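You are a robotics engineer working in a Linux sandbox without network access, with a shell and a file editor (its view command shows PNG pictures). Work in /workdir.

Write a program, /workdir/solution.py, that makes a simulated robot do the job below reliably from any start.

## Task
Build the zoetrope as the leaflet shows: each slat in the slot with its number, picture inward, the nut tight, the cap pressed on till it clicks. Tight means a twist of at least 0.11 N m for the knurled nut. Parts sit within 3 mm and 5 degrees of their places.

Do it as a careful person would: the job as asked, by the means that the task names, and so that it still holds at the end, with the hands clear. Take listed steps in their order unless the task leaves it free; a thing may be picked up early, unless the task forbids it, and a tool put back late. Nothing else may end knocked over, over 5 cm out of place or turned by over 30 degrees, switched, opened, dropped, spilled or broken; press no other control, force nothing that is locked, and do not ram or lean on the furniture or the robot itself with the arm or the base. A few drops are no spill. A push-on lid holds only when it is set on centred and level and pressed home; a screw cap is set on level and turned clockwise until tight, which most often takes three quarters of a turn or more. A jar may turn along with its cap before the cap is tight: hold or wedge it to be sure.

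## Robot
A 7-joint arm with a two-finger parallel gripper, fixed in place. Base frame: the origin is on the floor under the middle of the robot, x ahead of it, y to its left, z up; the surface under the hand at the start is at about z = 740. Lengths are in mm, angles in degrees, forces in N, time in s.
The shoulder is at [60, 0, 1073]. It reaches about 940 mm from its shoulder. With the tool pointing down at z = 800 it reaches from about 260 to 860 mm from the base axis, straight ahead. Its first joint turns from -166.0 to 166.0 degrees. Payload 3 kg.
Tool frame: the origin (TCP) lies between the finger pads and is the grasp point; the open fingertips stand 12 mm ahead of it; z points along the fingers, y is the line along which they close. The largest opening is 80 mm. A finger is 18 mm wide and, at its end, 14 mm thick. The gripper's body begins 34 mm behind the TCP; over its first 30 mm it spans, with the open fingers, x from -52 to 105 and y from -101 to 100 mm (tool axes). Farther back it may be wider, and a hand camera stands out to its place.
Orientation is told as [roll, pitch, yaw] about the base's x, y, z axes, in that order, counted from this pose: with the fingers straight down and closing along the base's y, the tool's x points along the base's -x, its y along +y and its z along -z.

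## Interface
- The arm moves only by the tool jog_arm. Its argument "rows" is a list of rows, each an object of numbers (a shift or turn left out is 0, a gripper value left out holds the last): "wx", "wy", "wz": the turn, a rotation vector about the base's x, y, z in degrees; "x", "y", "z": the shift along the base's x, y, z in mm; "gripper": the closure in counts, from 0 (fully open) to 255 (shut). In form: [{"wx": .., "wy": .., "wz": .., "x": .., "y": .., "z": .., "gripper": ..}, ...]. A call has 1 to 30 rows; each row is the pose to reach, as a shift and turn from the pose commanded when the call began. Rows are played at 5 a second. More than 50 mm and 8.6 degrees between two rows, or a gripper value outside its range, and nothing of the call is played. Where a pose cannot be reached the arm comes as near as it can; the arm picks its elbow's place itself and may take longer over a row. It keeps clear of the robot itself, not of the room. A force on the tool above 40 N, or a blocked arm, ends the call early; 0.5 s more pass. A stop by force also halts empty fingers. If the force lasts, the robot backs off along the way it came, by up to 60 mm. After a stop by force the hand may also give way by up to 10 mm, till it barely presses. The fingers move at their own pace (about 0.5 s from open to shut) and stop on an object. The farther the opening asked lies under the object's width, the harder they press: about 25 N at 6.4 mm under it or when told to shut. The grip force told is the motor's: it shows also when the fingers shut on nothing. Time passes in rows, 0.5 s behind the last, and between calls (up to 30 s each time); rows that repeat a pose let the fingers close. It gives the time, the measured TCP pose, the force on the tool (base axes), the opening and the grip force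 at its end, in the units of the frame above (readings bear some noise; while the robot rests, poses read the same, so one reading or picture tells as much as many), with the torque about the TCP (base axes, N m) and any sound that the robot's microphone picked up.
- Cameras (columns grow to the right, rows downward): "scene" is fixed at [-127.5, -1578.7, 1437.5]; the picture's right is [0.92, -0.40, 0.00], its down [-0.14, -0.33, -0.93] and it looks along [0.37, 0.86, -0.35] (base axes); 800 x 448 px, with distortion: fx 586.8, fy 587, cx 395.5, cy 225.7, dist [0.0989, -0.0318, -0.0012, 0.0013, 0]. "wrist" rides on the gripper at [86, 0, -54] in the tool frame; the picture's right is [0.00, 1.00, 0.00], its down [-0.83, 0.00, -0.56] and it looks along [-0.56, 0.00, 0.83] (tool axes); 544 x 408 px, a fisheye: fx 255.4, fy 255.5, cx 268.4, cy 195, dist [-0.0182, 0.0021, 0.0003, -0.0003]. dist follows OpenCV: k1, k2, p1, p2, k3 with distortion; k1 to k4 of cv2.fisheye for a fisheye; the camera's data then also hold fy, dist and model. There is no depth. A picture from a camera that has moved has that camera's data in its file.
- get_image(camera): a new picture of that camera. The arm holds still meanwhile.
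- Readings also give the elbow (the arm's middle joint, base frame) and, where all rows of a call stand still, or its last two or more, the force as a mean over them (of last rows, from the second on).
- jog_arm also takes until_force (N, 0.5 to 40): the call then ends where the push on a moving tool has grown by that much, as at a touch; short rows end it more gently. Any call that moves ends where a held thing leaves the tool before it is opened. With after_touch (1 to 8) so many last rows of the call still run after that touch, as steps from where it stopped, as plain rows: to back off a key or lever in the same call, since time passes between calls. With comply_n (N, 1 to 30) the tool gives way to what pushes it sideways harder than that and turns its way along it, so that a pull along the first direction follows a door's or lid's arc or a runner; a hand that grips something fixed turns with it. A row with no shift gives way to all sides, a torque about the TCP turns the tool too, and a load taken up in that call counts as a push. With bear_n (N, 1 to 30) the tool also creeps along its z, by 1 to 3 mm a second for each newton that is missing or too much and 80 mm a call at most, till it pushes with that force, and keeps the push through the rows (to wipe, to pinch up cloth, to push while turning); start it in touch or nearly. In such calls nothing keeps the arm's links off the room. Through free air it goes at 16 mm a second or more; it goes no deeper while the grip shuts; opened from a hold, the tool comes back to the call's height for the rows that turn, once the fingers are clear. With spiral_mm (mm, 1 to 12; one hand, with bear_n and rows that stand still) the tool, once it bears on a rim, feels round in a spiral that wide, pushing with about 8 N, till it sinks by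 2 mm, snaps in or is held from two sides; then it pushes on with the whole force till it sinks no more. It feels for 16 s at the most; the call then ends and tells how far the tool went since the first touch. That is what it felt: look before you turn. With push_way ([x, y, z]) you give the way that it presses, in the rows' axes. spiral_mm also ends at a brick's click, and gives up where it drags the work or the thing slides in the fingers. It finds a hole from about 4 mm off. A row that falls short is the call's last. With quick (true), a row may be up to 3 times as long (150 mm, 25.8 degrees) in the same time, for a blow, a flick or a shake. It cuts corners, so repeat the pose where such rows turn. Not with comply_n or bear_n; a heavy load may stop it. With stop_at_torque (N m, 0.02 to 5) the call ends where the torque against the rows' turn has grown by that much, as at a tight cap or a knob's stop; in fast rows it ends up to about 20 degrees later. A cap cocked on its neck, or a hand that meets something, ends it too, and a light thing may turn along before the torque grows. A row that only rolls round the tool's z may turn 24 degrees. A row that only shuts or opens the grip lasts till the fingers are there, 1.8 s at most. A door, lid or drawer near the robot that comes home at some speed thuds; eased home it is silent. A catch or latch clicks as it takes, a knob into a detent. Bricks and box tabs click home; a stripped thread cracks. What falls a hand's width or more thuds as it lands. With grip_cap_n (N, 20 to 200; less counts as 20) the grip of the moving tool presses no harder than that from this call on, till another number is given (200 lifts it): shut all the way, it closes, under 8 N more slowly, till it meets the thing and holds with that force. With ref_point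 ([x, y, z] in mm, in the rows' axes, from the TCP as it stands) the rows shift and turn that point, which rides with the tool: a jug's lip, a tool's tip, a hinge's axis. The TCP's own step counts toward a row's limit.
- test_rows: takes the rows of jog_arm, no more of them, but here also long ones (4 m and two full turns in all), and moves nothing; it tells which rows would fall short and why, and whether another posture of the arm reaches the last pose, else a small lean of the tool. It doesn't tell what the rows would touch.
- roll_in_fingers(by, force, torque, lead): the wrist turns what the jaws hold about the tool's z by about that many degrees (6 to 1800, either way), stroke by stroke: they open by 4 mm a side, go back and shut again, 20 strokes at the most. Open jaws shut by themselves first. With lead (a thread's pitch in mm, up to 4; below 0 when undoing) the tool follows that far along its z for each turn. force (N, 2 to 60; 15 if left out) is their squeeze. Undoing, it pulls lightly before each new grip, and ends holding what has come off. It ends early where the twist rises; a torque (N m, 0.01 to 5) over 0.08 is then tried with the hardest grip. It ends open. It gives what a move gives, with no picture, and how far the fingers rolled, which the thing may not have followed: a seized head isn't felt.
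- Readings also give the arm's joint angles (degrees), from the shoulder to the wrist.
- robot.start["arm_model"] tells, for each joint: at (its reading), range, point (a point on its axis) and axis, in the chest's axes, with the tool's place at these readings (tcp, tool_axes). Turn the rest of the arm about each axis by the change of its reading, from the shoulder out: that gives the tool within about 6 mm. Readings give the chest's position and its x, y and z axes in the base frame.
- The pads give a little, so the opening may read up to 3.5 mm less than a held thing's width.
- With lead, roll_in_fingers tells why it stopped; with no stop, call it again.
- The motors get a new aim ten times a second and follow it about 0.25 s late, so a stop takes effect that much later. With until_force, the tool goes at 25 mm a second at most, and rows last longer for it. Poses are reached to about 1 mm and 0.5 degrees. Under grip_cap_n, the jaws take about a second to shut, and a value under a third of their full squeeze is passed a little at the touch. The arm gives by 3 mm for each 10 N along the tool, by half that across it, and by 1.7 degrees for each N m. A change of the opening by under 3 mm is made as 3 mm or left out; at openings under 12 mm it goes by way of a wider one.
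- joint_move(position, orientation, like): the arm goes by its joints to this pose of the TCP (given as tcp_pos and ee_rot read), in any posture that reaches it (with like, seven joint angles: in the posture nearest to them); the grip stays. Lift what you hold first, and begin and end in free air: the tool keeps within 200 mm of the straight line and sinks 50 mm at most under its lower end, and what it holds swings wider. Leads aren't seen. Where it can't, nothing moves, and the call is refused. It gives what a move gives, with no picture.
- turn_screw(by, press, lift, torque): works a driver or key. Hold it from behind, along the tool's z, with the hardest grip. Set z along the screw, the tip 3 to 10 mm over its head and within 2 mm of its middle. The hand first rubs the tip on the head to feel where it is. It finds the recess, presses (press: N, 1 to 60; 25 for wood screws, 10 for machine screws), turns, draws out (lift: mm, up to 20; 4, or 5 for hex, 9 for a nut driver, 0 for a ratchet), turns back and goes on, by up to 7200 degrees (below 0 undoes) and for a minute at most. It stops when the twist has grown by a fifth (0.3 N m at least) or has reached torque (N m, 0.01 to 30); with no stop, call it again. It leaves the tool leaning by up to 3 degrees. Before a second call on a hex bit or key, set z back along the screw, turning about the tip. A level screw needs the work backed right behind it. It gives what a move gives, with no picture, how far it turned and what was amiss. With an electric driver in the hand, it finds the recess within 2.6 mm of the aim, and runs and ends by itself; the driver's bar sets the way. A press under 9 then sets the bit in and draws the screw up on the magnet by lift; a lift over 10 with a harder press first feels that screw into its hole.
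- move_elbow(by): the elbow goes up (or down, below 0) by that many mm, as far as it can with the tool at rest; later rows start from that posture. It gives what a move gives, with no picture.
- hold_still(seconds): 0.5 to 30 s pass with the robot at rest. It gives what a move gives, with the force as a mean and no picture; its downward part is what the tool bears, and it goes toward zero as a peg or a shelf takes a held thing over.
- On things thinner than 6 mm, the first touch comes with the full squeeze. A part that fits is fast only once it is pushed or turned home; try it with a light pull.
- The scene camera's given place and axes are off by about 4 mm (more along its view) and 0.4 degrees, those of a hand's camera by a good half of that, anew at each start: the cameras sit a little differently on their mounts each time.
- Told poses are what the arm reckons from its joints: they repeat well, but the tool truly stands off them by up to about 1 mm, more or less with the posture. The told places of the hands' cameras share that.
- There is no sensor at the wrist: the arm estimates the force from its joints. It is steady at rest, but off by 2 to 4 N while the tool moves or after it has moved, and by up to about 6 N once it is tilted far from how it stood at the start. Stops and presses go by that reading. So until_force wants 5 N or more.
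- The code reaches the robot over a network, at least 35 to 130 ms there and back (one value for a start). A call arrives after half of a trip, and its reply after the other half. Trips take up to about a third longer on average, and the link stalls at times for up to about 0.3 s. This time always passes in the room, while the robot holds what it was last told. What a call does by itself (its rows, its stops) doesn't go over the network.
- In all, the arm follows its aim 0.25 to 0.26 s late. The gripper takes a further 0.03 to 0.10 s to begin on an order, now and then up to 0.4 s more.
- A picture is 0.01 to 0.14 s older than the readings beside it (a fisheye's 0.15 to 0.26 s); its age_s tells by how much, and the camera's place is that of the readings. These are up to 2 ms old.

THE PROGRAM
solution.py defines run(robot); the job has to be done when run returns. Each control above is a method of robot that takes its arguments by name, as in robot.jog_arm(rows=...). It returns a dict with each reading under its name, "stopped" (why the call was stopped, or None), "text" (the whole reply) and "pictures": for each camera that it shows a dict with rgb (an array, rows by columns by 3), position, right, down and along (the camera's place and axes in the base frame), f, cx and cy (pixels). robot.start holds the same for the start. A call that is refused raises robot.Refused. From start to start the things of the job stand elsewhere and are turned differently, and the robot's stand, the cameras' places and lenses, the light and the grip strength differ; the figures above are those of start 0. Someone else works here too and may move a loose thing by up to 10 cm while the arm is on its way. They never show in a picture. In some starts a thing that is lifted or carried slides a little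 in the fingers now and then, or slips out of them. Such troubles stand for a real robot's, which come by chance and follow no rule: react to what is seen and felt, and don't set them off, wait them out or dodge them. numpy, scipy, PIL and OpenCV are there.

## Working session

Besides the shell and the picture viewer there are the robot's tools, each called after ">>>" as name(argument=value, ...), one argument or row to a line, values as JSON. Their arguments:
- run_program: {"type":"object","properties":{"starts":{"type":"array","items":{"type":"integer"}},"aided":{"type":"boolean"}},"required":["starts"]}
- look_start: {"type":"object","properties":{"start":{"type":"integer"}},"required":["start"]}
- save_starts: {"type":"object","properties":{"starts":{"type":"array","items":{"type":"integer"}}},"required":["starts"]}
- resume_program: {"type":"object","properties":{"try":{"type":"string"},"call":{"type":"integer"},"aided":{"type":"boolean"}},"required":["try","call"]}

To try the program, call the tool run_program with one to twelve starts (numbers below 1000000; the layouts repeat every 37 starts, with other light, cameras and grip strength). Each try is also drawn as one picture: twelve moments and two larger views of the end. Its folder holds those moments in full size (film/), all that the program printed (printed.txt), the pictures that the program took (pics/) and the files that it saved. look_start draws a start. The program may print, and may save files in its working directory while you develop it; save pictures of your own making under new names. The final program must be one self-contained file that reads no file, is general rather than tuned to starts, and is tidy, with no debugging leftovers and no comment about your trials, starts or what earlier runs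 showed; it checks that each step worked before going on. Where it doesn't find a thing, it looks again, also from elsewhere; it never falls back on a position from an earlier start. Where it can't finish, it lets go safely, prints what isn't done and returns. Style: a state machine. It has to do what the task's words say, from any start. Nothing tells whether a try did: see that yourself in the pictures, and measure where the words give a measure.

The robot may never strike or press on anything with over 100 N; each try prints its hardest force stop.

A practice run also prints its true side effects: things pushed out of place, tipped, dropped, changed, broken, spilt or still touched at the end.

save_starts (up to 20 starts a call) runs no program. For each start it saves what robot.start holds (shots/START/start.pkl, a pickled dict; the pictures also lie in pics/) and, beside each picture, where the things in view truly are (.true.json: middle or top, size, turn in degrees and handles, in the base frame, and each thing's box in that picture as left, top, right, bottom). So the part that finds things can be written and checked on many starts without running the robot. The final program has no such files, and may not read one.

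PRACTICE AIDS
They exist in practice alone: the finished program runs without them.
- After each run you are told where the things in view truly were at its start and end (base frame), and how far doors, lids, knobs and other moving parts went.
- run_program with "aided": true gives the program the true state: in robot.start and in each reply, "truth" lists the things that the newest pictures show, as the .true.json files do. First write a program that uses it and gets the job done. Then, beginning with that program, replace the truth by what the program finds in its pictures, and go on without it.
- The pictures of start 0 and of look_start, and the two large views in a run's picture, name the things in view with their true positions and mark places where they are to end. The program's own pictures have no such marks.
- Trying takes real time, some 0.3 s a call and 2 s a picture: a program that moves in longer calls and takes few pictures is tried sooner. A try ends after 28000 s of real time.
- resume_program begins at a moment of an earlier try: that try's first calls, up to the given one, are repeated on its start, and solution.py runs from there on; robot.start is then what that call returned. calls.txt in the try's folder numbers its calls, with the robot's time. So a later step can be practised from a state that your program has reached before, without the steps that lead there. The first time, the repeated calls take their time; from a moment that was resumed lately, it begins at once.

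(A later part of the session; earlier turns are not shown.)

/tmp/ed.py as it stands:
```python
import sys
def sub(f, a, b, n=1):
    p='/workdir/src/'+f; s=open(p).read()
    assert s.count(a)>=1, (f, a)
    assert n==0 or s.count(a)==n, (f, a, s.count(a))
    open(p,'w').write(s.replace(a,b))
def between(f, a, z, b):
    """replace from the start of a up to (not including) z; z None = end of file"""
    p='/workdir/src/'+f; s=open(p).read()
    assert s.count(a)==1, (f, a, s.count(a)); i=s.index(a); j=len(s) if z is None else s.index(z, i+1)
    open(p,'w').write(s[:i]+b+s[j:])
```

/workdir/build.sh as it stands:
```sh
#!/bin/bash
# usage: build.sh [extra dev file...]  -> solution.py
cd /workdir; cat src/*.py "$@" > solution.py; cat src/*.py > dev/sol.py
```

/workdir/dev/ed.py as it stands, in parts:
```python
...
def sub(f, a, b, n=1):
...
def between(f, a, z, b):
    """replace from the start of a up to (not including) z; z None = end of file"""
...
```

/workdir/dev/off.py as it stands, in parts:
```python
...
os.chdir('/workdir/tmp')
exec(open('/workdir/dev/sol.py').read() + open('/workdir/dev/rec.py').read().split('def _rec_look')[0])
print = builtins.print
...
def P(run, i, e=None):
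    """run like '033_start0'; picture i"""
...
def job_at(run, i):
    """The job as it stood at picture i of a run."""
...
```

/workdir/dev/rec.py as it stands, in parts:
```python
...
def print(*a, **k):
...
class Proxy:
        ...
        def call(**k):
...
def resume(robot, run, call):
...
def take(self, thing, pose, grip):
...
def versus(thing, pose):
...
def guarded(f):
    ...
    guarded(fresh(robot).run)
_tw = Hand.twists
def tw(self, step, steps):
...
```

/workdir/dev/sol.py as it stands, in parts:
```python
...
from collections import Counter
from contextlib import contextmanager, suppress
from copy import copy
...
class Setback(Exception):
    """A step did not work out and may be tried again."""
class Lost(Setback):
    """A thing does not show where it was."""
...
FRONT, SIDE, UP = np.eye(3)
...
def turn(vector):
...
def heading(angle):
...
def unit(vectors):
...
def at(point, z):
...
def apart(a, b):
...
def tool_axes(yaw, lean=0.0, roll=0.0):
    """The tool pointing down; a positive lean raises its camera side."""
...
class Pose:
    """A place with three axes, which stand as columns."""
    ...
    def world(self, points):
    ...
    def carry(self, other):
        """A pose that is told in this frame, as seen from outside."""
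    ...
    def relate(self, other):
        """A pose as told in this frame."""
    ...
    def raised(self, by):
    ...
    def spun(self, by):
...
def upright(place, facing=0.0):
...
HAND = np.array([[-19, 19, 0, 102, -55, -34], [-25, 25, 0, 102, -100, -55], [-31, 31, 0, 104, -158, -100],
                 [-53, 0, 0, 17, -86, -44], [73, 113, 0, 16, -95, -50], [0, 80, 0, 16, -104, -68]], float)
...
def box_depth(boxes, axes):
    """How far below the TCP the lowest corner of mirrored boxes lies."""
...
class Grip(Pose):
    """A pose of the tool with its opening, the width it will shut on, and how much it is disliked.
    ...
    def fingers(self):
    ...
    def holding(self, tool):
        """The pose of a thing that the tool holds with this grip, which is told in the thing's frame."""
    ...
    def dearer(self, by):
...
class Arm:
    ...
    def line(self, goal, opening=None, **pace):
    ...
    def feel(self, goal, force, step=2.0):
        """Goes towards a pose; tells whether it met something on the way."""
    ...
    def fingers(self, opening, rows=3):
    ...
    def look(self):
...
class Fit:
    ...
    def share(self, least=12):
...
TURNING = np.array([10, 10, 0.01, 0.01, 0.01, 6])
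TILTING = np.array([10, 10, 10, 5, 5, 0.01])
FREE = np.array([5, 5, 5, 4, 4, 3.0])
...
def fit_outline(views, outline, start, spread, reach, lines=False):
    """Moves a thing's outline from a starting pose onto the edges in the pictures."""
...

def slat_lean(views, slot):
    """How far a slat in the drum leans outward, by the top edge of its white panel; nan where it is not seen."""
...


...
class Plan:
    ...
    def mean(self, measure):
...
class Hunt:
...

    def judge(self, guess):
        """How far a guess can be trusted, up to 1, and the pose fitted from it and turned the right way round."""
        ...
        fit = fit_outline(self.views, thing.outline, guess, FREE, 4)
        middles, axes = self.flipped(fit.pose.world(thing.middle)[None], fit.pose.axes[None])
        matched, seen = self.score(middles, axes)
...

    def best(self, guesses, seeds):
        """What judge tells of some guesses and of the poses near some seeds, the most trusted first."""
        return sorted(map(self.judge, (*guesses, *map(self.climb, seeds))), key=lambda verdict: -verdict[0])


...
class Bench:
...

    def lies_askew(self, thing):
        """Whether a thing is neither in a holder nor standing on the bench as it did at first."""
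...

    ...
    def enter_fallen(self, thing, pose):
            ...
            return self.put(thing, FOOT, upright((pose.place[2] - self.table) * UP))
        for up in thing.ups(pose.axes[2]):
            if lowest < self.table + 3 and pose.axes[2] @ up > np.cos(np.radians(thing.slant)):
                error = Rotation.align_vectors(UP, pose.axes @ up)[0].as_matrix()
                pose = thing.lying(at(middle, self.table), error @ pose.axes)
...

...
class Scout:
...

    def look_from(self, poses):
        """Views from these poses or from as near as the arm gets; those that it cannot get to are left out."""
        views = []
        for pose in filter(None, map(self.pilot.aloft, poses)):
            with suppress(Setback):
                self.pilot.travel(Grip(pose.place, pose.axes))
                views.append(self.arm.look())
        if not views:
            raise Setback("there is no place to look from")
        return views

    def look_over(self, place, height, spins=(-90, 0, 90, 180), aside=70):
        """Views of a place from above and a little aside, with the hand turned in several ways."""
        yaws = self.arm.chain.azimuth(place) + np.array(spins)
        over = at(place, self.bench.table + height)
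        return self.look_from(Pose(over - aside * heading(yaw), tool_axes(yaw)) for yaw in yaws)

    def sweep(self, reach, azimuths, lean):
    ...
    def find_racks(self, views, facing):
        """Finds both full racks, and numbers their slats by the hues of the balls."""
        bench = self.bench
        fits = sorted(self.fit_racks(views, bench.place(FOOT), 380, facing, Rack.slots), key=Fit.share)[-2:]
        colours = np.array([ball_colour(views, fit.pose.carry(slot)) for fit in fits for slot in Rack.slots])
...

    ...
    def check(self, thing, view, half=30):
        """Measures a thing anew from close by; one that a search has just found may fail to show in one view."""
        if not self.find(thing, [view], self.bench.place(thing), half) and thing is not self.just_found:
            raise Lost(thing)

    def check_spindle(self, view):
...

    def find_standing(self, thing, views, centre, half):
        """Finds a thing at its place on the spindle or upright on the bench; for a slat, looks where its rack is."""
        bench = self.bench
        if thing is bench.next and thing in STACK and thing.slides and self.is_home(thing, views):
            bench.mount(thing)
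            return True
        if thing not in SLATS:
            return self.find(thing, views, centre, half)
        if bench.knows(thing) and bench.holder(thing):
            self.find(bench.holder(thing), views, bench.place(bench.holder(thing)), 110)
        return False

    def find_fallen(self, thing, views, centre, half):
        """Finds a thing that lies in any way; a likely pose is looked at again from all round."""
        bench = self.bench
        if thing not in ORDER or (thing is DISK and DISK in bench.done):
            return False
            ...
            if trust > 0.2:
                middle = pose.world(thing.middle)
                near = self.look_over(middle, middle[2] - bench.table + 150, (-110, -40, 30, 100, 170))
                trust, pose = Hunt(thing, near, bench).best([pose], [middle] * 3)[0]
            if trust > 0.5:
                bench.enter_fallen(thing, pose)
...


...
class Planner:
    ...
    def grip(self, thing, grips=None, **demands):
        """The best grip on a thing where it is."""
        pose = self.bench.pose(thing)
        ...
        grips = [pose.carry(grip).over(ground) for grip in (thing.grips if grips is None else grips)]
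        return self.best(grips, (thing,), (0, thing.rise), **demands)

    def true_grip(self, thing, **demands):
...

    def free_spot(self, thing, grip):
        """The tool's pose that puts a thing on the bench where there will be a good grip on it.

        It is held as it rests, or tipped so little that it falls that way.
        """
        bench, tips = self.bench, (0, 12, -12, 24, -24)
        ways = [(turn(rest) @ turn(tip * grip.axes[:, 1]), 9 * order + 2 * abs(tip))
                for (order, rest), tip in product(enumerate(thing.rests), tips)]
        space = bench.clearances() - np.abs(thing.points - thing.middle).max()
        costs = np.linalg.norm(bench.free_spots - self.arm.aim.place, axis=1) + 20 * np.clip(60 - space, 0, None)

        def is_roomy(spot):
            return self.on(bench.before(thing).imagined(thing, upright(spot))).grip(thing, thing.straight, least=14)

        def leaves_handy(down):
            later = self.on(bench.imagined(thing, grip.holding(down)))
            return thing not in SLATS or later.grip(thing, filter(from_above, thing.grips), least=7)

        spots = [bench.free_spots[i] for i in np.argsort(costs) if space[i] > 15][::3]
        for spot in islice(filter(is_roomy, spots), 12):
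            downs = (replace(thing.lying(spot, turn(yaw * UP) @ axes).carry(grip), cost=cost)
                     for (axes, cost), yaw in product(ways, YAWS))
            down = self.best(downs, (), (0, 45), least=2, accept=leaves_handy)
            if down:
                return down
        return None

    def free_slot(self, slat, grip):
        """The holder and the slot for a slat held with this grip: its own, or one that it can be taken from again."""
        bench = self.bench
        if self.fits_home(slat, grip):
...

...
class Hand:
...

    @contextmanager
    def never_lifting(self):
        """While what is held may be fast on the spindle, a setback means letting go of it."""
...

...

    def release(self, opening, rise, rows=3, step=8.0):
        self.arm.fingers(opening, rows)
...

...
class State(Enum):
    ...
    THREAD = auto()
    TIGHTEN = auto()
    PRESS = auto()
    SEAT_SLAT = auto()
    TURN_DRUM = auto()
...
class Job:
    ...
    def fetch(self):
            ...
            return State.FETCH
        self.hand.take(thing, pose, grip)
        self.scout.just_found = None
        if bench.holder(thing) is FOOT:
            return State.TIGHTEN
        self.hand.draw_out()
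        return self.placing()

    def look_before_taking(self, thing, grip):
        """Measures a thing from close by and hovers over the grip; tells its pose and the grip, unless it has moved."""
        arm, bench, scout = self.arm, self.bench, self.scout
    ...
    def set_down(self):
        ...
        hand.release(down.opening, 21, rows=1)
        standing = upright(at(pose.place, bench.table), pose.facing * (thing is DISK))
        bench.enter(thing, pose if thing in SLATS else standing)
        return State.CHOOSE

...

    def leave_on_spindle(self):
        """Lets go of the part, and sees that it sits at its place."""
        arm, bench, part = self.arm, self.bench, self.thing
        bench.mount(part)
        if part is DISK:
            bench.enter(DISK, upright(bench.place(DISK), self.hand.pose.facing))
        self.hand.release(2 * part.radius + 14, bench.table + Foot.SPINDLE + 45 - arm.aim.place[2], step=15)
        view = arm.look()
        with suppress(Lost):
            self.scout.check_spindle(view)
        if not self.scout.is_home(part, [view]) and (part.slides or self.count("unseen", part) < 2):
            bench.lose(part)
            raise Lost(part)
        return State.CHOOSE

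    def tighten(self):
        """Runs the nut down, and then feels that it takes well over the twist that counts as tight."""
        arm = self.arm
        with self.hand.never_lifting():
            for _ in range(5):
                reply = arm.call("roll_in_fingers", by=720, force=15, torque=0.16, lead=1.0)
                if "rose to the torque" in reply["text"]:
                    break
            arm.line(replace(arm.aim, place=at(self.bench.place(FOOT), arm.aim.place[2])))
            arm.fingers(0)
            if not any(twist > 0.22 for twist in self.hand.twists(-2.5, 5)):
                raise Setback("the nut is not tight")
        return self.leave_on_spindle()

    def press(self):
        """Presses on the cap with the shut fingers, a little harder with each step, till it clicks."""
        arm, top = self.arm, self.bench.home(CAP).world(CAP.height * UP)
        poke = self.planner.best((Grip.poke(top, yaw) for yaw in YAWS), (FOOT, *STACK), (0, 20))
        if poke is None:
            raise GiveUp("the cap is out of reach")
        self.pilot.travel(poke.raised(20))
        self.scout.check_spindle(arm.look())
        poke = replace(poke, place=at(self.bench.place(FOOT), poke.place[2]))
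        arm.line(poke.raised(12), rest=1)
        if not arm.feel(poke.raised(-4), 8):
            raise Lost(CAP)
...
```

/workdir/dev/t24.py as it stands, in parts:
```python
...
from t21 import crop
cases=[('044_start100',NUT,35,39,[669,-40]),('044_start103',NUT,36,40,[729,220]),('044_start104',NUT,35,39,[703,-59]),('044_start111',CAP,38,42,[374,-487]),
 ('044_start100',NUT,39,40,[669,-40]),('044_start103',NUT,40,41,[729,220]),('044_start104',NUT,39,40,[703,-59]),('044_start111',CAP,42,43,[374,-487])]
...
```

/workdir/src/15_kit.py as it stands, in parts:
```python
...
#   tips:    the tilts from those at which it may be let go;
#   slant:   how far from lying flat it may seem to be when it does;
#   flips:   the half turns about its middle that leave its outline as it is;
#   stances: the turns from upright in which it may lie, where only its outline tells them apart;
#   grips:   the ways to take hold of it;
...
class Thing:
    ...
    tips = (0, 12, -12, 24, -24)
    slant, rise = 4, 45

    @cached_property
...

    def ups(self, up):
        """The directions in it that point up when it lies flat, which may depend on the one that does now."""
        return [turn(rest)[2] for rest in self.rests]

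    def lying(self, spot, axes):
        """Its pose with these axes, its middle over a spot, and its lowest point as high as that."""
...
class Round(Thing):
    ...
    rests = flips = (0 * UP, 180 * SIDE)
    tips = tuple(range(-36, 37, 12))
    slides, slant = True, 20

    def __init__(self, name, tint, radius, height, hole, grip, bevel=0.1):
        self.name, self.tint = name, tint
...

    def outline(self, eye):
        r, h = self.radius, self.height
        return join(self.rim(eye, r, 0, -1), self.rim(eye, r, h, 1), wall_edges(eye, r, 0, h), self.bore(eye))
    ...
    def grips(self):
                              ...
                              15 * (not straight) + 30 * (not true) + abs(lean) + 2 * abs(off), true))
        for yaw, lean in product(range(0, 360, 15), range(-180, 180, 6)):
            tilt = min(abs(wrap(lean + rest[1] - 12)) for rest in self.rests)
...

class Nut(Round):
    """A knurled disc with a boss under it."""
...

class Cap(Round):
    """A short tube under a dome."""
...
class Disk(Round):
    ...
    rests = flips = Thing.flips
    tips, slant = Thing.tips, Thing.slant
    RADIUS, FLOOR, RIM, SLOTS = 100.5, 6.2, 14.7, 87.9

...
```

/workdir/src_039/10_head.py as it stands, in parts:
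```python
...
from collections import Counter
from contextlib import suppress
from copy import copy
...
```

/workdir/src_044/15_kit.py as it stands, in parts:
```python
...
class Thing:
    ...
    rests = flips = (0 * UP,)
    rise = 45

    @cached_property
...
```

```bash
cd /workdir/dev; cat ed.py; python3 - <<'E'
from ed import *
sub('15_kit', '''#   slant:   how far from lying flat it may seem to be when it does;
''', '')
sub('15_kit', '''#   stances: the turns from upright in which it may lie, where only its outline tells them apart;''',
    '''#   stances: the tilts at which it comes to rest on a level, if it is round;''')
sub('15_kit', '''    slant, rise = 4, 45
''', '''    rise = 45
''')
sub('15_kit', '''    def ups(self, up):
        """The directions in it that point up when it lies flat, which may depend on the one that does now."""
        return [turn(rest)[2] for rest in self.rests]

''', '')
sub('15_kit', '''    tips = tuple(range(-36, 37, 12))
    slides, slant = True, 20
''', '''    tips = tuple(range(-36, 37, 12))
    stances = (0, 90)
    slides = True
''')
sub('15_kit', '''    def ups(self, up):
        return UP, -UP, unit(at(up, 0))

''', '')
between('15_kit', 'class Nut(Round):', '    def outline(self, eye):\n        r, low, high', '''class Fastener(Round):
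    """A part for the spindle's tip, which has to be the right way up; from its head it is first laid on its side."""
    rests = flips = Thing.flips
    tips = (*Round.tips, 90, -90, 96, -96, 102, -102, 108, -108, 180)
    stances = (0, 90, 180)
    slides = False


class Nut(Fastener):
    """A knurled disc with a boss under it."""
    stances = (*Fastener.stances, 42)
    BOSS, NECK, UNDERSIDE = 7, 4, 6.5

''')
between('15_kit', 'class Cap(Round):', '    def outline(self, eye):\n        r, centre', '''class Cap(Fastener):
    """A short tube under a dome."""

''')
sub('15_kit', '''    tips, slant = Thing.tips, Thing.slant
''', '''    tips, stances = Thing.tips, Thing.stances
''')
sub('70_bench', '''        for up in thing.ups(pose.axes[2]):
            if lowest < self.table + 3 and pose.axes[2] @ up > np.cos(np.radians(thing.slant)):
''', '''        for up in (turn(rest)[2] for rest in thing.rests):
            if lowest < self.table + 3 and pose.axes[2] @ up > np.cos(np.radians(4)):
''')
sub('70_bench', '''    def lies_askew(self, thing):''', '''    def ground(self, point):
        """The spot under a point, on the bench or on the disk's floor."""
        floor = self.pose(DISK).world(Disk.FLOOR * UP)
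        on_disk = self.knows(DISK) and apart(point, floor) < Disk.SLOTS and point[2] > floor[2]
        return at(point, floor[2] if on_disk else self.table)

    def lies_askew(self, thing):''')
sub('50_edges', '''TILTING = np.array(''', '''SWIVELLING = np.array([10, 10, 0.01, 0.01, 0.01, 20])
TILTING = np.array(''')
sub('50_edges', '''def slat_lean(views, slot):''', '''def fit_stance(views, part, spot):
    """The best fit of a round part that lies on a level spot in one of its stances."""
    fits = []
    for tilt in part.stances:
        lying = part.lying(0 * UP, turn(tilt * SIDE))
        for way in range(0, 360, 45 if tilt % 180 else 360):
            fit = fit_outline(views, posed(part.outline, lying), upright(spot, way), SWIVELLING, 5)
            fits.append(replace(fit, pose=fit.pose.carry(lying)))
    return max(fits, key=lambda fit: fit.met.sum() ** 2 * fit.share())


def slat_lean(views, slot):''')
between('65_hunt', '    def judge(self, guess):', '        middles, axes = self.flipped(fit.pose', '''    def judge(self, fit):
        """How far a fit can be trusted, up to 1, and its pose turned the right way round."""
        thing = self.thing
''')
between('65_hunt', '    def best(self, guesses, seeds):', '\n\n\n' if False else None, '') if False else None
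sub('65_hunt', '''        """What judge tells of some guesses and of the poses near some seeds, the most trusted first."""
        return sorted(map(self.judge, (*guesses, *map(self.climb, seeds))), key=lambda verdict: -verdict[0])
''', '''        """What judge tells of the fits from some guesses and from the poses near some seeds, the most trusted first."""
        fits = (fit_outline(self.views, self.thing.outline, guess, FREE, 4)
                for guess in (*guesses, *map(self.climb, seeds)))
        return sorted(map(self.judge, fits), key=lambda verdict: -verdict[0])

    def confirm(self, guess):
        """What judge tells of the best fit near a guess; a round part more likely lies in a stance than not."""
        middle = self.thing.middle
        trust, pose = self.best([guess], [guess.world(middle)] * 3)[0]
        if self.thing.stances:
            verdict = self.judge(fit_stance(self.views, self.thing, self.bench.ground(pose.world(middle))))
            if verdict[0] > 0.75 * trust:
                return verdict
        return trust, pose
''')
sub('78_scout', '''        views = []
        for pose in filter(None, map(self.pilot.aloft, poses)):
            with suppress(Setback):
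''', '''        views = []
        for pose in poses:
            roomy = close and self.pilot.choose([Grip(pose.place + by * UP, pose.axes, cost=by) for by in (0, 30, 60)],
                                                least=12)
            pose = roomy or self.pilot.aloft(pose)
            if pose is None:
                continue
            with suppress(Setback):
''')
sub('78_scout', '''    def look_from(self, poses):
        """Views from these poses or from as near as the arm gets; those that it cannot get to are left out."""
''', '''    def look_from(self, poses, close=False):
        """Views from these poses or from as near as the arm gets; only close ones may be taken down among things."""
''')
sub('78_scout', '''aside=70):
''', '''aside=70, close=False):
''')
sub('78_scout', '''        return self.look_from(Pose(over - aside * heading(yaw), tool_axes(yaw)) for yaw in yaws)
''', '''        return self.look_from((Pose(over - aside * heading(yaw), tool_axes(yaw)) for yaw in yaws), close)

    def look_round(self, thing, pose):
        """Views of a thing from five sides, from as near as suits its size."""
        middle, small = pose.world(thing.middle), thing in STACK
        return self.look_over(middle, middle[2] - self.bench.table + (50 if small else 150), (-110, -40, 30, 100, 170),
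                              0 if small else 70, small)
''')
sub('78_scout', '''                middle = pose.world(thing.middle)
                near = self.look_over(middle, middle[2] - bench.table + 150, (-110, -40, 30, 100, 170))
                trust, pose = Hunt(thing, near, bench).best([pose], [middle] * 3)[0]
''', '''                trust, pose = Hunt(thing, self.look_round(thing, pose), bench).confirm(pose)
''')
sub('78_scout', '''        if not self.find(thing, [view], self.bench.place(thing), half) and thing is not self.just_found:
            raise Lost(thing)
''', '''        stands = self.find(thing, [view], self.bench.place(thing), half)
        if stands and thing.stances:
            stands = fit_stance([view], thing, self.bench.place(thing)).pose.tilt < 1
        if not stands and thing is not self.just_found:
            raise Lost(thing)
''')
between('78_scout', '    def find_standing(self, thing, views, centre, half):', '    def find_fallen(', '''    def find_standing(self, thing, views, centre, half):
        """Finds a thing at its place on the spindle or upright on the bench.

        For a slat it only looks where its rack is, and for a small part where that may be.
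        """
        bench = self.bench
        if thing is bench.next and thing in STACK and thing.slides and self.is_home(thing, views):
            bench.mount(thing)
            return True
        if thing not in SLATS:
            return self.find(thing, views, centre, half) and not thing.stances
        if bench.knows(thing) and bench.holder(thing):
            self.find(bench.holder(thing), views, bench.place(bench.holder(thing)), 110)
        return False

''')
sub('80_plan', '''        bench, tips = self.bench, (0, 12, -12, 24, -24)
''', '''        bench = self.bench
''')
sub('80_plan', 'product(enumerate(thing.rests), tips)]', 'product(enumerate(thing.rests), thing.tips)]')
E
cd ..; ./build.sh; grep -h "twist" runs/044_start*/log.txt | sed 's/np.float64//g' | cut -c1-120; python3 - <<'E'
import re
E
```

```text
import sys
def sub(f, a, b, n=1):
    p='/workdir/src/'+f.replace('.py','')+'.py'; s=open(p).read()
    assert s.count(a)>=1, (f, a)
    assert n==0 or s.count(a)==n, (f, a, s.count(a))
    open(p,'w').write(s.replace(a,b))
def between(f, a, z, b):
    """replace from the start of a up to (not including) z; z None = end of file"""
    p='/workdir/src/'+f.replace('.py','')+'.py'; s=open(p).read()
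    assert s.count(a)==1, (f, a, s.count(a)); i=s.index(a); j=len(s) if z is None else s.index(z, i+1)
    open(p,'w').write(s[:i]+b+s[j:])
   twist [(0.03)] grip 42.1
   twist [(0.03), (0.04)] grip 42.2
   twist [(0.03), (0.04), (0.02)] grip 42.1
   twist [(0.03), (0.04), (0.02), (0.06)] grip 42.2
   twist [(0.03), (0.04), (0.02), (0.06), (0.12)] grip 41.7
   ! 219 roll_in_fingers t=476 [333.4, 354.3, 865.1] 40.5 the twist at the wrist rose to the torque asked for [] -0.5 
   twist [(0.34)] grip 33.8
   ! 196 roll_in_fingers t=433 [401.6, -100.5, 865.9] 42.7 the twist at the wrist rose to the torque asked for [] 2.1 
   twist [(0.12)] grip 23.0
   twist [(0.12), (0.1)] grip 23.1
   twist [(0.12), (0.1), (0.34)] grip 22.7
   twist [(0.0)] grip 21.8
   twist [(0.0), (0.0)] grip 21.6
   twist [(0.0), (0.0), (0.01)] grip 22.1
   twist [(0.0), (0.0), (0.01), (-0.02)] grip 22.3
   twist [(0.0), (0.0), (0.01), (-0.02), (-0.01)] grip 21.8
   ! 195 roll_in_fingers t=438 [403.8, 266.4, 864.8] 40.8 the twist at the wrist rose to the torque asked for [] -0.5 
   twist [(0.1)] grip 42.8
   twist [(0.1), (0.19)] grip 42.8
   twist [(0.1), (0.19), (0.34)] grip 43.1
   ! 190 roll_in_fingers t=430 [527.6, 320.4, 866.1] 40.6 the twist at the wrist rose to the torque asked for [] 0.0 
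   twist [(0.2)] grip 40.8
   twist [(0.2), (0.2)] grip 41.5
   twist [(0.2), (0.2), (0.49)] grip 41.5
   ! 190 roll_in_fingers t=435 [358.6, 324.6, 864.0] 40.5 the twist at the wrist rose to the torque asked for [] -0.5 
   twist [(0.1)] grip 20.1
   twist [(0.1), (0.09)] grip 20.0
   twist [(0.1), (0.09), (0.01)] grip 20.3
   twist [(0.1), (0.09), (0.01), (0.24)] grip 19.8
   ! 204 roll_in_fingers t=445 [425.3, 433.5, 867.7] 43.2 the twist at the wrist rose to the torque asked for [] 0.0 
   twist [(0.17)] grip 42.4
   twist [(0.17), (0.4)] grip 42.3
   ! 314 roll_in_fingers t=629 [520.9, 317.9, 863.5] 40.6 the twist at the wrist rose to the torque asked for [] 0.9 
   twist [(0.22)] grip 33.0
   twist [(0.22), (0.02)] grip 33.4
   twist [(0.22), (0.02), (0.22)] grip 33.3
   twist [(0.22), (0.02), (0.22), (0.18)] grip 33.1
   twist [(0.22), (0.02), (0.22), (0.18), (0.37)] grip 32.9
   ! 210 roll_in_fingers t=465 [288.6, -293.0, 867.3] 40.6 the twist at the wrist rose to the torque asked for [] -0.6 
   twist [(0.07)] grip 32.2
   twist [(0.07), (0.05)] grip 33.0
   twist [(0.07), (0.05), (-0.05)] grip 32.9
   twist [(0.07), (0.05), (-0.05), (0.27)] grip 32.5
   ! 190 roll_in_fingers t=433 [463.0, 12.3, 867.7] 40.6 the twist at the wrist rose to the torque asked for [] 0.8 
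   twist [(0.1)] grip 27.7
   twist [(0.1), (0.15)] grip 28.2
   twist [(0.1), (0.15), (0.24)] grip 28.1
```

```bash
cd /workdir/dev; python3 - <<'E'
from ed import *
sub('10_head', 'from contextlib import contextmanager, suppress', 'from contextlib import suppress')
between('85_hand', '    @contextmanager\n', '    def release(self, opening', '''    def wring(self, twist):
        """Turns the shut fingers clockwise, step by step; tells whether that comes to take such a twist."""
        arm = self.arm
        arm.settle()
        slack, twists = arm.moment[2], []
        for _ in range(8):
            arm.line(arm.aim.spun(-2.5), rest=2)
            arm.settle()
            twists.append(arm.moment[2] - slack)
            if len(twists) > 3 and np.mean(twists[-3:]) > twist:
                return True
        return False

''')
between('90_job', '    def leave_on_spindle(self):', '    def press(self):', '''    def leave_on_spindle(self):
        """Lets go of the part and draws the hand clear; a loose one has to show at its place."""
        arm, bench, part = self.arm, self.bench, self.thing
        bench.mount(part)
        if part is DISK:
            bench.enter(DISK, upright(bench.place(DISK), self.hand.pose.facing))
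        self.hand.release(2 * part.radius + 14, bench.table + Foot.SPINDLE + 45 - arm.aim.place[2], step=15)
        view = arm.look()
        with suppress(Lost):
            self.scout.check_spindle(view)
        if part.slides and not self.scout.is_home(part, [view]):
            bench.lose(part)
            raise Lost(part)
        return State.CHOOSE

    def tighten(self):
        """Runs the nut down, and then feels that it takes well over the twist that counts as tight."""
        arm, bench = self.arm, self.bench
        highest = bench.home(NUT).place[2] + NUT.grip + 6
        self.pilot.load = None
        for _ in range(5):
            stopped = arm.call("roll_in_fingers", by=720, force=15, torque=0.16, lead=1.0)["stopped"]
            arm.line(replace(arm.aim, place=at(bench.place(FOOT), min(arm.aim.place[2], highest))), step=3)
            if stopped:
                break
        arm.fingers(0)
        if abs(arm.gap - 2 * NUT.radius) > 5:
            raise Setback("the nut is not on the spindle")
        bench.put(NUT, FOOT, upright((arm.aim.place[2] - NUT.grip - bench.table) * UP))
        if not self.hand.wring(0.16):
            raise Setback("the nut is not tight")
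        return self.leave_on_spindle()

    def unscrew(self):
        """Takes off a nut that does not get tight, to look at it on the bench."""
        arm = self.arm
        load, self.pilot.load = self.pilot.load, None
        for _ in range(4):
            if arm.call("roll_in_fingers", by=-720, force=25, lead=-1.0)["stopped"]:
                break
        arm.fingers(0)
        if arm.feel(arm.aim.raised(24), 10):
            raise Setback("the nut does not come off")
        self.pilot.load = load
        return State.SET_DOWN

''')
sub('90_job', '''    TIGHTEN = auto()
''', '''    TIGHTEN = auto()
    UNSCREW = auto()
''')
sub('90_job', '''        self.hand.take(thing, pose, grip)
        self.scout.just_found = None
        if bench.holder(thing) is FOOT:
            return State.TIGHTEN
        self.hand.draw_out()
''', '''        self.scout.just_found = None
        if bench.holder(thing) is FOOT:
            bench.lose(thing)
            self.hand.take(thing, pose, grip)
            return State.TIGHTEN if self.count("tighten") % 3 else State.UNSCREW
        self.hand.take(thing, pose, replace(grip, true=False) if thing in STACK and pose.tilt > 1 else grip)
        self.hand.draw_out()
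''')
sub('90_job', '''        standing = upright(at(pose.place, bench.table), pose.facing * (thing is DISK))
        bench.enter(thing, pose if thing in SLATS else standing)
''', '''        stands = thing not in SLATS and min(pose.tilt, 180 if thing in (NUT, CAP) else 180 - pose.tilt) < 40
        standing = upright(at(pose.world(thing.middle), bench.table), pose.facing * (thing is DISK))
        bench.enter(thing, standing if stands else pose)
''')
E
python3 - <<'E'
import re
p='/workdir/dev/rec.py'; s=open(p).read()
i=s.index('_tw = Hand.twists')
s=s[:i]+'''_wr = Hand.wring
def wr(self, twist):
    seen = []; _settle = self.arm.settle
    def settle(*a): _settle(*a); seen.append(round(float(self.arm.moment[2]), 2))
    self.arm.settle = settle
    try: r = _wr(self, twist)
    finally: del self.arm.settle
    print('   twist', r, seen, 'grip', self.arm.reply['grasp_force']); return r
Hand.wring = wr
_cf = Hunt.confirm
def cf(self, guess):
    r = _cf(self, guess); print('   confirm %.2f' % r[0], versus(self.thing, r[1])); return r
Hunt.confirm = cf
_fs = Planner.free_spot
def fs(self, thing, grip):
    r = _fs(self, thing, grip)
    if r: print('   down at', r.place.round(), 'tool tilt %.0f thing tilt %.0f' % (180 - r.tilt, grip.holding(r).tilt))
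    return r
Planner.free_spot = fs
'''
open(p,'w').write(s)
E
cd ..; ./build.sh; cd dev; cat > t27.py <<'E'
from t18 import *
import re
# (1) stance check on ordinary hover views
n = Counter(); t0 = time.time()
for run in ['044_start%d' % s for s in range(100, 112)] + ['039_start%d' % s for s in (1, 6, 10, 11, 14, 16, 25)]:
    seen = set()
    for m in re.finditer(r'^THREAD (column|bearing|collar|nut|cap) t=\d+ p=(\d+)', open('/workdir/runs/%s/log.txt' % run).read(), re.M):
        thing = next(t for t in STACK if t.name == m[1]); i = int(m[2]) - 1
        if thing in seen: continue
        seen.add(thing); v = P(run, i); j = job_at(run, i + 1); old = j.bench.pose(thing)
        f = fit_stance([v], thing, old.place); n[thing.name, round(f.pose.tilt)] += 1
        if f.pose.tilt > 1: print(run, i, thing.name, f.pose.tilt, f.share())
print(n, time.time() - t0)
E
python3 t27.py
```

```text
044_start106 37 cap 89.99990047831744 0.6436781609195402
044_start109 57 cap 89.99994279897007 0.6551724137931034
044_start111 37 cap 89.99987355055319 0.6666666666666666
039_start1 38 cap 89.9999265218418 0.7011494252873564
039_start10 45 cap 89.99995679924068 0.632183908045977
039_start14 38 cap 89.99986621609244 0.6551724137931034
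039_start16 38 cap 89.99986036196711 0.632183908045977
Counter({('column', 0): 19, ('bearing', 0): 19, ('collar', 0): 19, ('nut', 0): 19, ('cap', 0): 8, ('cap', 90): 7}) 26.878697395324707
```

```bash
cd /workdir/dev; python3 - <<'E'
from ed import *
sub('50_edges', 'key=lambda fit: fit.met.sum() ** 2 * fit.share())', 'key=lambda fit: 2 * fit.met.sum() - fit.seen.sum())')
E
cd ..; ./build.sh; cd dev; python3 t27.py; cat > t28.py <<'E'
from t18 import *
job = job_state('044_start100', 183); b = job.bench
from vu import load
import itertools
for thing, tilt in ((NUT, 180), (NUT, 90), (NUT, 42), (CAP, 180), (CAP, 90), (COLUMN, 90), (BEARING, 90), (COLLAR, 90)):
  for spot, way in (([669, -40], 0), ([669, -40], 100), ([420, -100], 200), ([760, 100], 300)):
    t0 = time.time(); job.pilot.load = None
    b.put(thing, None, thing.lying(at(spot, b.table), turn(way * UP) @ turn(tilt * SIDE)))
    g = job.planner.grip(thing)
    if g is None: print(thing.name, tilt, spot, 'no grip'); continue
    rel = b.pose(thing).relate(g); b.away.add(thing); job.arm.aim = g.raised(24)
    d = job.planner.free_spot(thing, rel)
    print(thing.name, tilt, spot, way, 'grip lean %.0f cost %.0f' % ((180 - g.tilt) * np.sign(g.axes[2, 0]), g.cost), g.true, 'tcp in part', rel.place, d and 'down lean %.0f tilt %.0f' % ((180 - d.tilt) * np.sign(d.axes[2, 0]), rel.holding(d).tilt), d and d.place.round(), '%.1fs' % (time.time() - t0))
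E
python3 t28.py
```

```text
Counter({('column', 0): 19, ('bearing', 0): 19, ('collar', 0): 19, ('nut', 0): 19, ('cap', 0): 15}) 26.89374828338623
nut 180 [669, -40] 0 grip lean -24 cost 810 False tcp in part [-0.    0.   -1.82] down lean 48 tilt 108 [513.  72. 757.] 1.1s
nut 180 [669, -40] 100 grip lean -24 cost 809 False tcp in part [-0.    0.   -1.82] down lean 48 tilt 108 [513.  72. 757.] 1.1s
nut 180 [420, -100] 200 grip lean -24 cost 809 False tcp in part [-0.    0.   -1.82] down lean 48 tilt 108 [513.  72. 757.] 1.0s
nut 180 [760, 100] 300 grip lean -24 cost 838 False tcp in part [-0.    0.   -1.82] down lean -24 tilt 180 [809. 259. 755.] 1.6s
nut 90 [669, -40] 0 grip lean -33 cost 261 False tcp in part [-10.77   0.     7.  ] down lean 36 tilt 24 [516.  73. 755.] 0.7s
nut 90 [669, -40] 100 grip lean -33 cost 260 False tcp in part [-10.77   0.     7.  ] down lean 36 tilt 24 [513.  71. 755.] 0.8s
nut 90 [420, -100] 200 grip lean -33 cost 260 False tcp in part [-10.77   0.     7.  ] down lean 36 tilt 24 [516.  73. 755.] 0.7s
nut 90 [760, 100] no grip
nut 42 [669, -40] 0 grip lean 42 cost 8 True tcp in part [-1.79  0.   15.49] down lean 0 tilt 0 [507.  79. 754.] 0.3s
nut 42 [669, -40] 100 grip lean 42 cost 15 True tcp in part [-0.  -0.  13.5] down lean -0 tilt 0 [509.  79. 752.] 0.3s
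nut 42 [420, -100] 200 grip lean 42 cost 9 True tcp in part [-1.79 -0.   15.49] down lean 0 tilt 0 [510.  80. 754.] 0.3s
nut 42 [760, 100] no grip
cap 180 [669, -40] 0 grip lean -24 cost 810 False tcp in part [0.   0.   2.18] down lean 48 tilt 108 [684.  35. 752.] 1.0s
cap 180 [669, -40] 100 grip lean -24 cost 809 False tcp in part [0.   0.   2.18] down lean 48 tilt 108 [684.  35. 752.] 0.9s
cap 180 [420, -100] 200 grip lean -24 cost 809 False tcp in part [0.   0.   2.18] down lean 48 tilt 108 [512.  65. 752.] 0.8s
cap 180 [760, 100] no grip
cap 90 [669, -40] 0 grip lean -28 cost 263 False tcp in part [-14.22   0.     9.  ] down lean 42 tilt 24 [682.  28. 756.] 0.5s
cap 90 [669, -40] 100 grip lean -28 cost 265 False tcp in part [-14.22   0.     9.  ] down lean 42 tilt 24 [688.  26. 756.] 0.6s
cap 90 [420, -100] 200 grip lean -28 cost 265 False tcp in part [-14.22   0.     9.  ] down lean 30 tilt 36 [514.  70. 760.] 0.6s
cap 90 [760, 100] no grip
column 90 [669, -40] 0 grip lean -33 cost 257 False tcp in part [-7.81  0.   18.  ] down lean 48 tilt 12 [685.  33. 762.] 0.5s
column 90 [669, -40] 100 grip lean -33 cost 256 False tcp in part [-7.81  0.   18.  ] down lean 48 tilt 168 [695.  36. 762.] 0.5s
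column 90 [420, -100] 200 grip lean -33 cost 256 False tcp in part [-7.81 -0.   18.  ] down lean 48 tilt 12 [695.  36. 762.] 0.4s
column 90 [760, 100] no grip
bearing 90 [669, -40] 0 grip lean -33 cost 260 False tcp in part [-10.03   0.     5.  ] down lean 36 tilt 24 [693.  31. 754.] 0.7s
bearing 90 [669, -40] 100 grip lean -33 cost 259 False tcp in part [-10.03  -0.     5.  ] down lean 36 tilt 156 [695.  33. 754.] 0.8s
bearing 90 [420, -100] 200 grip lean -33 cost 259 False tcp in part [-10.03  -0.     5.  ] down lean 36 tilt 24 [515.  73. 754.] 0.7s
bearing 90 [760, 100] no grip
collar 90 [669, -40] 0 grip lean -33 cost 264 False tcp in part [-12.26   0.     4.5 ] down lean 36 tilt 24 [692.  29. 753.] 0.8s
collar 90 [669, -40] 100 grip lean -33 cost 262 False tcp in part [-12.26  -0.     4.5 ] down lean 36 tilt 156 [697.  32. 753.] 0.9s
collar 90 [420, -100] 200 grip lean -33 cost 262 False tcp in part [-12.26  -0.     4.5 ] down lean 36 tilt 24 [517.  72. 753.] 0.7s
collar 90 [760, 100] no grip
```

```bash
cd /workdir/dev; python3 - <<'E'
from ed import *
sub('15_kit', 'tips = tuple(range(-36, 37, 12))', 'tips = tuple(range(-36, 37, 6))')
sub('15_kit', 'product(range(0, 360, 15), range(-180, 180, 6))', 'product(range(0, 360, 15), range(-180, 180, 3))')
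between('80_plan', '    def free_spot(self, thing, grip):', '    def free_slot(', '''    def free_spot(self, thing, grip):
        """The tool's pose that puts a thing on the bench where there will be a good grip on it.

        It is held as it rests, or else tipped so little, or so little above the bench, that it settles that way.
        """
        bench = self.bench
        space = bench.clearances() - np.abs(thing.points - thing.middle).max()
        costs = np.linalg.norm(bench.free_spots - self.arm.aim.place, axis=1) + 20 * np.clip(60 - space, 0, None)

        def is_roomy(spot):
            return self.on(bench.before(thing).imagined(thing, upright(spot))).grip(thing, thing.straight, least=14)

        def leaves_handy(down):
            later = self.on(bench.imagined(thing, grip.holding(down)))
            return thing not in SLATS or later.grip(thing, filter(from_above, thing.grips), least=7)

        spots = list(islice(filter(is_roomy, [bench.free_spots[i] for i in np.argsort(costs) if space[i] > 15][::3]), 12))
        ways = product(range(len(thing.rests)), thing.tips, (0, 4))
        for order, tip, gap in sorted(ways, key=lambda way: 4.5 * way[0] + abs(way[1]) + way[2]):
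            way = thing.lying(gap * UP, turn(thing.rests[order]) @ turn(tip * grip.axes[:, 1])).carry(grip)
            if not from_above(way) or way.place[2] < 2 + box_depth(HAND, way.axes):
                continue
            for spot in spots:
                downs = (upright(spot, yaw).carry(replace(way, cost=0)) for yaw in YAWS)
                down = self.best(downs, (), (0, 45), least=2, accept=leaves_handy)
                if down:
                    return down
        return None

''')
E
cd ..; ./build.sh; cd dev; sed -i 's/\[760, 100\], 300/[780, 0], 300/' t28.py; python3 t28.py
```

```text
nut 180 [669, -40] 0 grip lean -24 cost 810 False tcp in part [-0.    0.   -1.82] down lean 54 tilt 102 [523.  73. 760.] 3.2s
nut 180 [669, -40] 100 grip lean -24 cost 809 False tcp in part [-0.    0.   -1.82] down lean 54 tilt 102 [523.  73. 760.] 3.3s
nut 180 [420, -100] 200 grip lean -24 cost 809 False tcp in part [-0.    0.   -1.82] down lean 54 tilt 102 [209. 348. 760.] 3.6s
nut 180 [780, 0] 300 grip lean -24 cost 809 False tcp in part [-0.   -0.   -1.82] down lean 54 tilt 102 [513.  67. 760.] 3.8s
nut 90 [669, -40] 0 grip lean -31 cost 257 False tcp in part [-10.66   0.     7.  ] down lean 51 tilt 12 [520.  74. 755.] 1.9s
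nut 90 [669, -40] 100 grip lean -31 cost 257 False tcp in part [-10.66   0.     7.  ] down lean 51 tilt 12 [520.  74. 755.] 2.8s
nut 90 [420, -100] 200 grip lean -31 cost 257 False tcp in part [-10.66   0.     7.  ] down lean 51 tilt 12 [206. 349. 755.] 2.6s
nut 90 [780, 0] 300 grip lean -31 cost 257 False tcp in part [-10.66  -0.     7.  ] down lean 51 tilt 12 [661.  72. 755.] 3.7s
nut 42 [669, -40] 0 grip lean 42 cost 9 True tcp in part [-1.79  0.   15.49] down lean 0 tilt 0 [507.  79. 754.] 3.4s
nut 42 [669, -40] 100 grip lean 42 cost 15 True tcp in part [-0.  -0.  13.5] down lean -0 tilt 0 [509.  79. 752.] 1.8s
nut 42 [420, -100] 200 grip lean 42 cost 9 True tcp in part [-1.79 -0.   15.49] down lean 0 tilt 0 [510.  80. 754.] 1.8s
nut 42 [780, 0] 300 grip lean 32 cost 56 False tcp in part [-0.  -0.  13.5] down lean -10 tilt 0 [809. 259. 752.] 2.9s
cap 180 [669, -40] 0 grip lean -24 cost 811 False tcp in part [0.   0.   2.18] down lean 48 tilt 108 [684.  35. 752.] 2.7s
cap 180 [669, -40] 100 grip lean -24 cost 809 False tcp in part [0.   0.   2.18] down lean 48 tilt 108 [684.  35. 752.] 2.7s
cap 180 [420, -100] 200 grip lean -24 cost 809 False tcp in part [0.   0.   2.18] down lean 48 tilt 108 [512.  65. 752.] 2.9s
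cap 180 [780, 0] 300 grip lean -24 cost 811 False tcp in part [-0.   -0.    2.18] down lean 48 tilt 108 [722.  61. 752.] 1.9s
cap 90 [669, -40] 0 grip lean -31 cost 260 False tcp in part [-14.37   0.     9.  ] down lean 51 tilt 12 [682.  27. 756.] 1.5s
cap 90 [669, -40] 100 grip lean -31 cost 261 False tcp in part [-14.37   0.     9.  ] down lean 51 tilt 12 [689.  25. 756.] 2.0s
cap 90 [420, -100] 200 grip lean -31 cost 261 False tcp in part [-14.37   0.     9.  ] down lean 51 tilt 12 [701.  72. 756.] 2.4s
cap 90 [780, 0] 300 grip lean -31 cost 261 False tcp in part [-14.37  -0.     9.  ] down lean 51 tilt 12 [717.  66. 756.] 1.4s
column 90 [669, -40] 0 grip lean -31 cost 253 False tcp in part [-7.7  0.  18. ] down lean 57 tilt 6 [682.  36. 764.] 2.0s
column 90 [669, -40] 100 grip lean -31 cost 254 False tcp in part [-7.7  0.  18. ] down lean 57 tilt 174 [682.  36. 764.] 1.8s
column 90 [420, -100] 200 grip lean -31 cost 254 False tcp in part [-7.7 -0.  18. ] down lean 57 tilt 6 [695.  36. 764.] 2.1s
column 90 [780, 0] 300 grip lean -31 cost 254 False tcp in part [-7.7 -0.  18. ] down lean 57 tilt 6 [703.  65. 764.] 2.1s
bearing 90 [669, -40] 0 grip lean -31 cost 255 False tcp in part [-9.92  0.    5.  ] down lean 45 tilt 18 [680.  35. 751.] 1.8s
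bearing 90 [669, -40] 100 grip lean -31 cost 256 False tcp in part [-9.92 -0.    5.  ] down lean 45 tilt 162 [684.  48. 751.] 1.5s
bearing 90 [420, -100] 200 grip lean -31 cost 256 False tcp in part [-9.92 -0.    5.  ] down lean 45 tilt 18 [515.  73. 751.] 2.3s
bearing 90 [780, 0] 300 grip lean -31 cost 256 False tcp in part [-9.92 -0.    5.  ] down lean 45 tilt 18 [701.  64. 751.] 2.0s
collar 90 [669, -40] 0 grip lean -31 cost 258 False tcp in part [-12.14   0.     4.5 ] down lean 45 tilt 18 [679.  34. 751.] 2.3s
collar 90 [669, -40] 100 grip lean -31 cost 258 False tcp in part [-12.14  -0.     4.5 ] down lean 45 tilt 162 [679.  34. 751.] 2.3s
collar 90 [420, -100] 200 grip lean -31 cost 258 False tcp in part [-12.14  -0.     4.5 ] down lean 45 tilt 18 [517.  71. 751.] 2.0s
collar 90 [780, 0] 300 grip lean -31 cost 258 False tcp in part [-12.14  -0.     4.5 ] down lean 45 tilt 18 [719.  54. 751.] 1.9s
```

```bash
cd /workdir/dev; python3 - <<'E'
from ed import *
sub('80_plan', '''        return self.best(grips, (thing,), (0, thing.rise), **demands)
''', '''        return self.best([grip.dearer(400 * abs(grip.axes[2, 1])) for grip in grips], (thing,), (0, thing.rise),
                         **demands)
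''')
sub('80_plan', '''        """The best grip on a thing where it is."""''', '''        """The best grip on a thing where it is; fingers that shut along a slope are disliked."""''')
E
cd ..; ./build.sh; cd dev; python3 t28.py | awk 'NR%4==1'; cat > y8.py <<'E'


def run(robot):
    table = {100: ('044_start100', 183), 103: ('044_start103', 213), 104: ('044_start104', 183), 111: ('044_start111', 217)}
    here = os.path.basename(os.getcwd())
    name, call = table[int(re.search(r'start(\d+)', here)[1])]
    job = resume(robot, name, call)
    _choose = job.choose
    job.choose = lambda: State.DONE if CAP in job.bench.done else _choose()
    guarded(lambda: job.run(State.SEARCH))
import re
E
cd ..; ./build.sh dev/rec.py dev/y8.py; ls runs | tail -3; ls runs/044_start100 | grep state | sed -n 10,30p | tr '\n' ' '; ls runs/043* | head -3
```

```text
nut 180 [669, -40] 0 grip lean -24 cost 810 False tcp in part [-0.    0.   -1.82] down lean 54 tilt 102 [523.  73. 760.] 3.3s
nut 90 [669, -40] 0 grip lean -24 cost 271 False tcp in part [-1.82  0.    7.  ] down lean 48 tilt 18 [509.  78. 754.] 1.6s
nut 42 [669, -40] 0 grip lean 42 cost 17 True tcp in part [-0.   0.  13.5] down lean -0 tilt 0 [509.  79. 752.] 3.4s
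cap 180 [669, -40] 0 grip lean -24 cost 811 False tcp in part [0.   0.   2.18] down lean 48 tilt 108 [684.  35. 752.] 3.1s
cap 90 [669, -40] 0 grip lean -24 cost 270 False tcp in part [-6.82  0.    9.  ] down lean 48 tilt 18 [684.  35. 752.] 1.7s
column 90 [669, -40] 0 grip lean -27 cost 265 False tcp in part [ 0.  0. 18.] down lean 57 tilt 6 [689.  39. 763.] 1.5s
bearing 90 [669, -40] 0 grip lean -24 cost 270 False tcp in part [-0.82  0.    5.  ] down lean 48 tilt 18 [688.  39. 753.] 1.5s
collar 90 [669, -40] 0 grip lean -24 cost 270 False tcp in part [-3.82  0.    4.5 ] down lean 48 tilt 18 [686.  37. 752.] 2.1s
044_start109
044_start110
044_start111
state_0170.pkl state_0180.pkl state_0181.pkl state_0183.pkl state_0197.pkl state_0207.pkl state_0217.pkl state_0235.pkl state_0238.pkl state_0301.pkl state_0303.pkl state_0380.pkl state_0382.pkl state_0459.pkl state_0461.pkl state_0558.pkl state_0560.pkl state_0661.pkl state_0663.pkl state_0726.pkl state_0728.pkl calls.txt
film
film.png
```

>>> resume_program(
  try="044_start100",
  call=183,
  aided=true,
)

```text
start 100: the program ran to its end; ended at 3034 s after 1500 calls; force stops 0; side effects: none; picture: runs/045_start100/film.png
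truly, at the start (base frame, mm): iron foot middle [388.0, 279.0, 809.0], turned -177.0 degrees; wooden column middle [79.0, 555.0, 758.0], turned -131.0 degrees; thrust bearing middle [-5.0, 532.0, 745.0], turned -145.0 degrees; slotted drum disk middle [187.0, 428.0, 757.0], turned 35.0 degrees; nylon collar middle [648.0, 153.0, 744.0], turned 33.0 degrees; picture slat middle [679.0, 231.0, 794.0], turned -39.0 degrees; picture slat middle [246.0, 639.0, 794.0], turned -47.0 degrees; picture slat middle [760.0, 165.0, 794.0], turned -39.0 degrees; picture slat middle [316.0, 563.0, 794.0], turned -47.0 degrees; picture slat middle [387.0, 487.0, 794.0], turned -47.0 degrees; picture slat middle [840.0, 99.0, 794.0], turned -39.0 degrees; picture slat middle [210.0, 678.0, 794.0], turned -47.0 degrees; picture slat middle [720.0, 198.0, 794.0], turned -39.0 degrees; picture slat middle [351.0, 525.0, 794.0], turned -47.0 degrees; picture slat middle [800.0, 132.0, 794.0], turned -39.0 degrees; picture slat middle [281.0, 601.0, 794.0], turned -47.0 degrees
truly, at the end (base frame, mm): iron foot middle [388.0, 279.0, 809.0], turned -177.0 degrees; slotted drum disk middle [388.0, 279.0, 825.0], turned 30.0 degrees; nylon collar middle [388.0, 279.0, 846.0], turned 63.0 degrees; picture slat middle [679.0, 231.0, 794.0], turned -39.0 degrees; picture slat middle [246.0, 639.0, 794.0], turned -47.0 degrees; picture slat middle [760.0, 165.0, 794.0], turned -39.0 degrees; picture slat middle [316.0, 563.0, 794.0], turned -47.0 degrees; picture slat middle [387.0, 487.0, 794.0], turned -47.0 degrees; picture slat middle [840.0, 99.0, 794.0], turned -39.0 degrees; picture slat middle [210.0, 678.0, 794.0], turned -47.0 degrees; picture slat middle [720.0, 198.0,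 794.0], turned -39.0 degrees; picture slat middle [351.0, 525.0, 794.0], turned -47.0 degrees; picture slat middle [800.0, 132.0, 794.0], turned -39.0 degrees; picture slat middle [281.0, 601.0, 794.0], turned -47.0 degrees; picture slat middle [639.0, 264.0, 794.0], turned -39.0 degrees; rim hoop middle [514.0, 70.0, 747.0], turned -131.0 degrees
```

```bash
cd /workdir; head -60 runs/045_start100/log.txt | cut -c1-200
```

```text
  TROUBLE it takes too many steps
SEARCH nut t=272 p=0 c=183
   hunt p4 0.74 0.60 0.00 [669. -39. 741.] tilt 2
   hunt p9 0.51 0.48 0.47 0.47 [669. -40. 740.] tilt 2
   confirm 0.44 [669. -40. 746.] tilt 180
   hunt p14 0.53 0.52 0.52 0.50 [669. -40. 746.] tilt 177
   confirm 0.49 [669. -40. 746.] tilt 180
   hunt p18 0.68 0.58 0.23 0.16 0.00 [670. -39. 741.] tilt 4
   hunt p23 0.50 0.48 0.48 0.48 [669. -40. 740.] tilt 3
   confirm 0.43 [669. -40. 746.] tilt 180
   hunt p28 0.49 0.48 0.48 0.44 [669. -40. 746.] tilt 179
   confirm 0.48 [669. -40. 746.] tilt 180
   hunt p35 0.62 0.51 0.37 0.24 0.20 0.11 -0.43 [670. -39. 740.] tilt 5
   hunt p40 0.49 0.45 0.45 0.44 [669. -40. 740.] tilt 4
   confirm 0.45 [669. -40. 746.] tilt 180
   hunt p45 0.51 0.50 0.50 0.48 [669. -40. 746.] tilt 179
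   confirm 0.50 [669. -40. 746.] tilt 180
   FOUND nut None [669. -40. 746.] tilt 180
   slow SEARCH 93
FETCH nut t=651 p=45 c=381
   grip nut tilt 24 cost 810 w 28 False
SET_DOWN nut t=672 p=45 c=390
   down at [523.  73. 760.] tool tilt 54 thing tilt 102
FETCH nut t=693 p=45 c=398
  TROUBLE the nut is not where it was
SEARCH nut t=693 p=45 c=398
   hunt p49 0.15 -0.21 -0.57 [529.  75. 755.] tilt 123
   hunt p53 0.34 0.23 0.22 0.17 -0.19 -0.50 [421. 338. 805.] tilt 31
   hunt p58 0.25 0.23 0.23 0.22 [422. 339. 805.] tilt 30
   confirm 0.25 [422. 339. 805.] tilt 30
   hunt p63 0.18 0.15 0.15 0.11 [434. 320. 809.] tilt 14
   confirm 0.18 [434. 320. 809.] tilt 14
   hunt p70 0.36 0.32 0.30 0.20 0.14 -0.20 -0.46 [422. 333. 807.] tilt 33
   hunt p75 0.27 0.27 0.26 0.20 [420. 333. 810.] tilt 12
   confirm 0.27 [420. 333. 810.] tilt 12
   hunt p80 -0.18 -0.26 -0.27 -0.36 [ 975. -258.  847.] tilt 99
   confirm -0.01 [ 973. -260.  754.] tilt 42
   hunt p87 0.33 0.28 0.20 0.14 0.12 -0.17 -0.46 [424. 335. 807.] tilt 30
   hunt p92 0.26 0.24 0.23 0.21 [421. 333. 810.] tilt 13
   confirm 0.26 [421. 333. 810.] tilt 13
   slow SEARCH 125
  TROUBLE there is no place to look from
RECOVER nut t=1043 p=92 c=586
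FETCH nut t=1056 p=92 c=589
  TROUBLE the nut is not where it was
SEARCH nut t=1062 p=93 c=595
   hunt p97 0.10 -0.20 -0.62 [530.  74. 756.] tilt 121
   hunt p101 0.41 0.25 0.20 0.14 -0.15 -0.54 [420. 344. 802.] tilt 32
   hunt p106 0.22 0.22 0.21 0.13 [421. 333. 810.] tilt 18
   confirm 0.22 [421. 333. 810.] tilt 18
   hunt p111 0.24 0.23 0.22 0.11 [418. 326. 811.] tilt 23
   confirm 0.24 [418. 326. 811.] tilt 23
   hunt p118 0.35 0.35 0.25 0.21 0.12 -0.20 -0.48 [423. 336. 808.] tilt 25
   hunt p123 0.27 0.26 0.26 0.20 [421. 333. 810.] tilt 12
   confirm 0.27 [421. 333. 810.] tilt 12
   slow SEARCH 63
  TROUBLE there is no place to look from
RECOVER nut t=1294 p=123 c=720
FETCH nut t=1305 p=123 c=723
  TROUBLE the nut is not where it was
```

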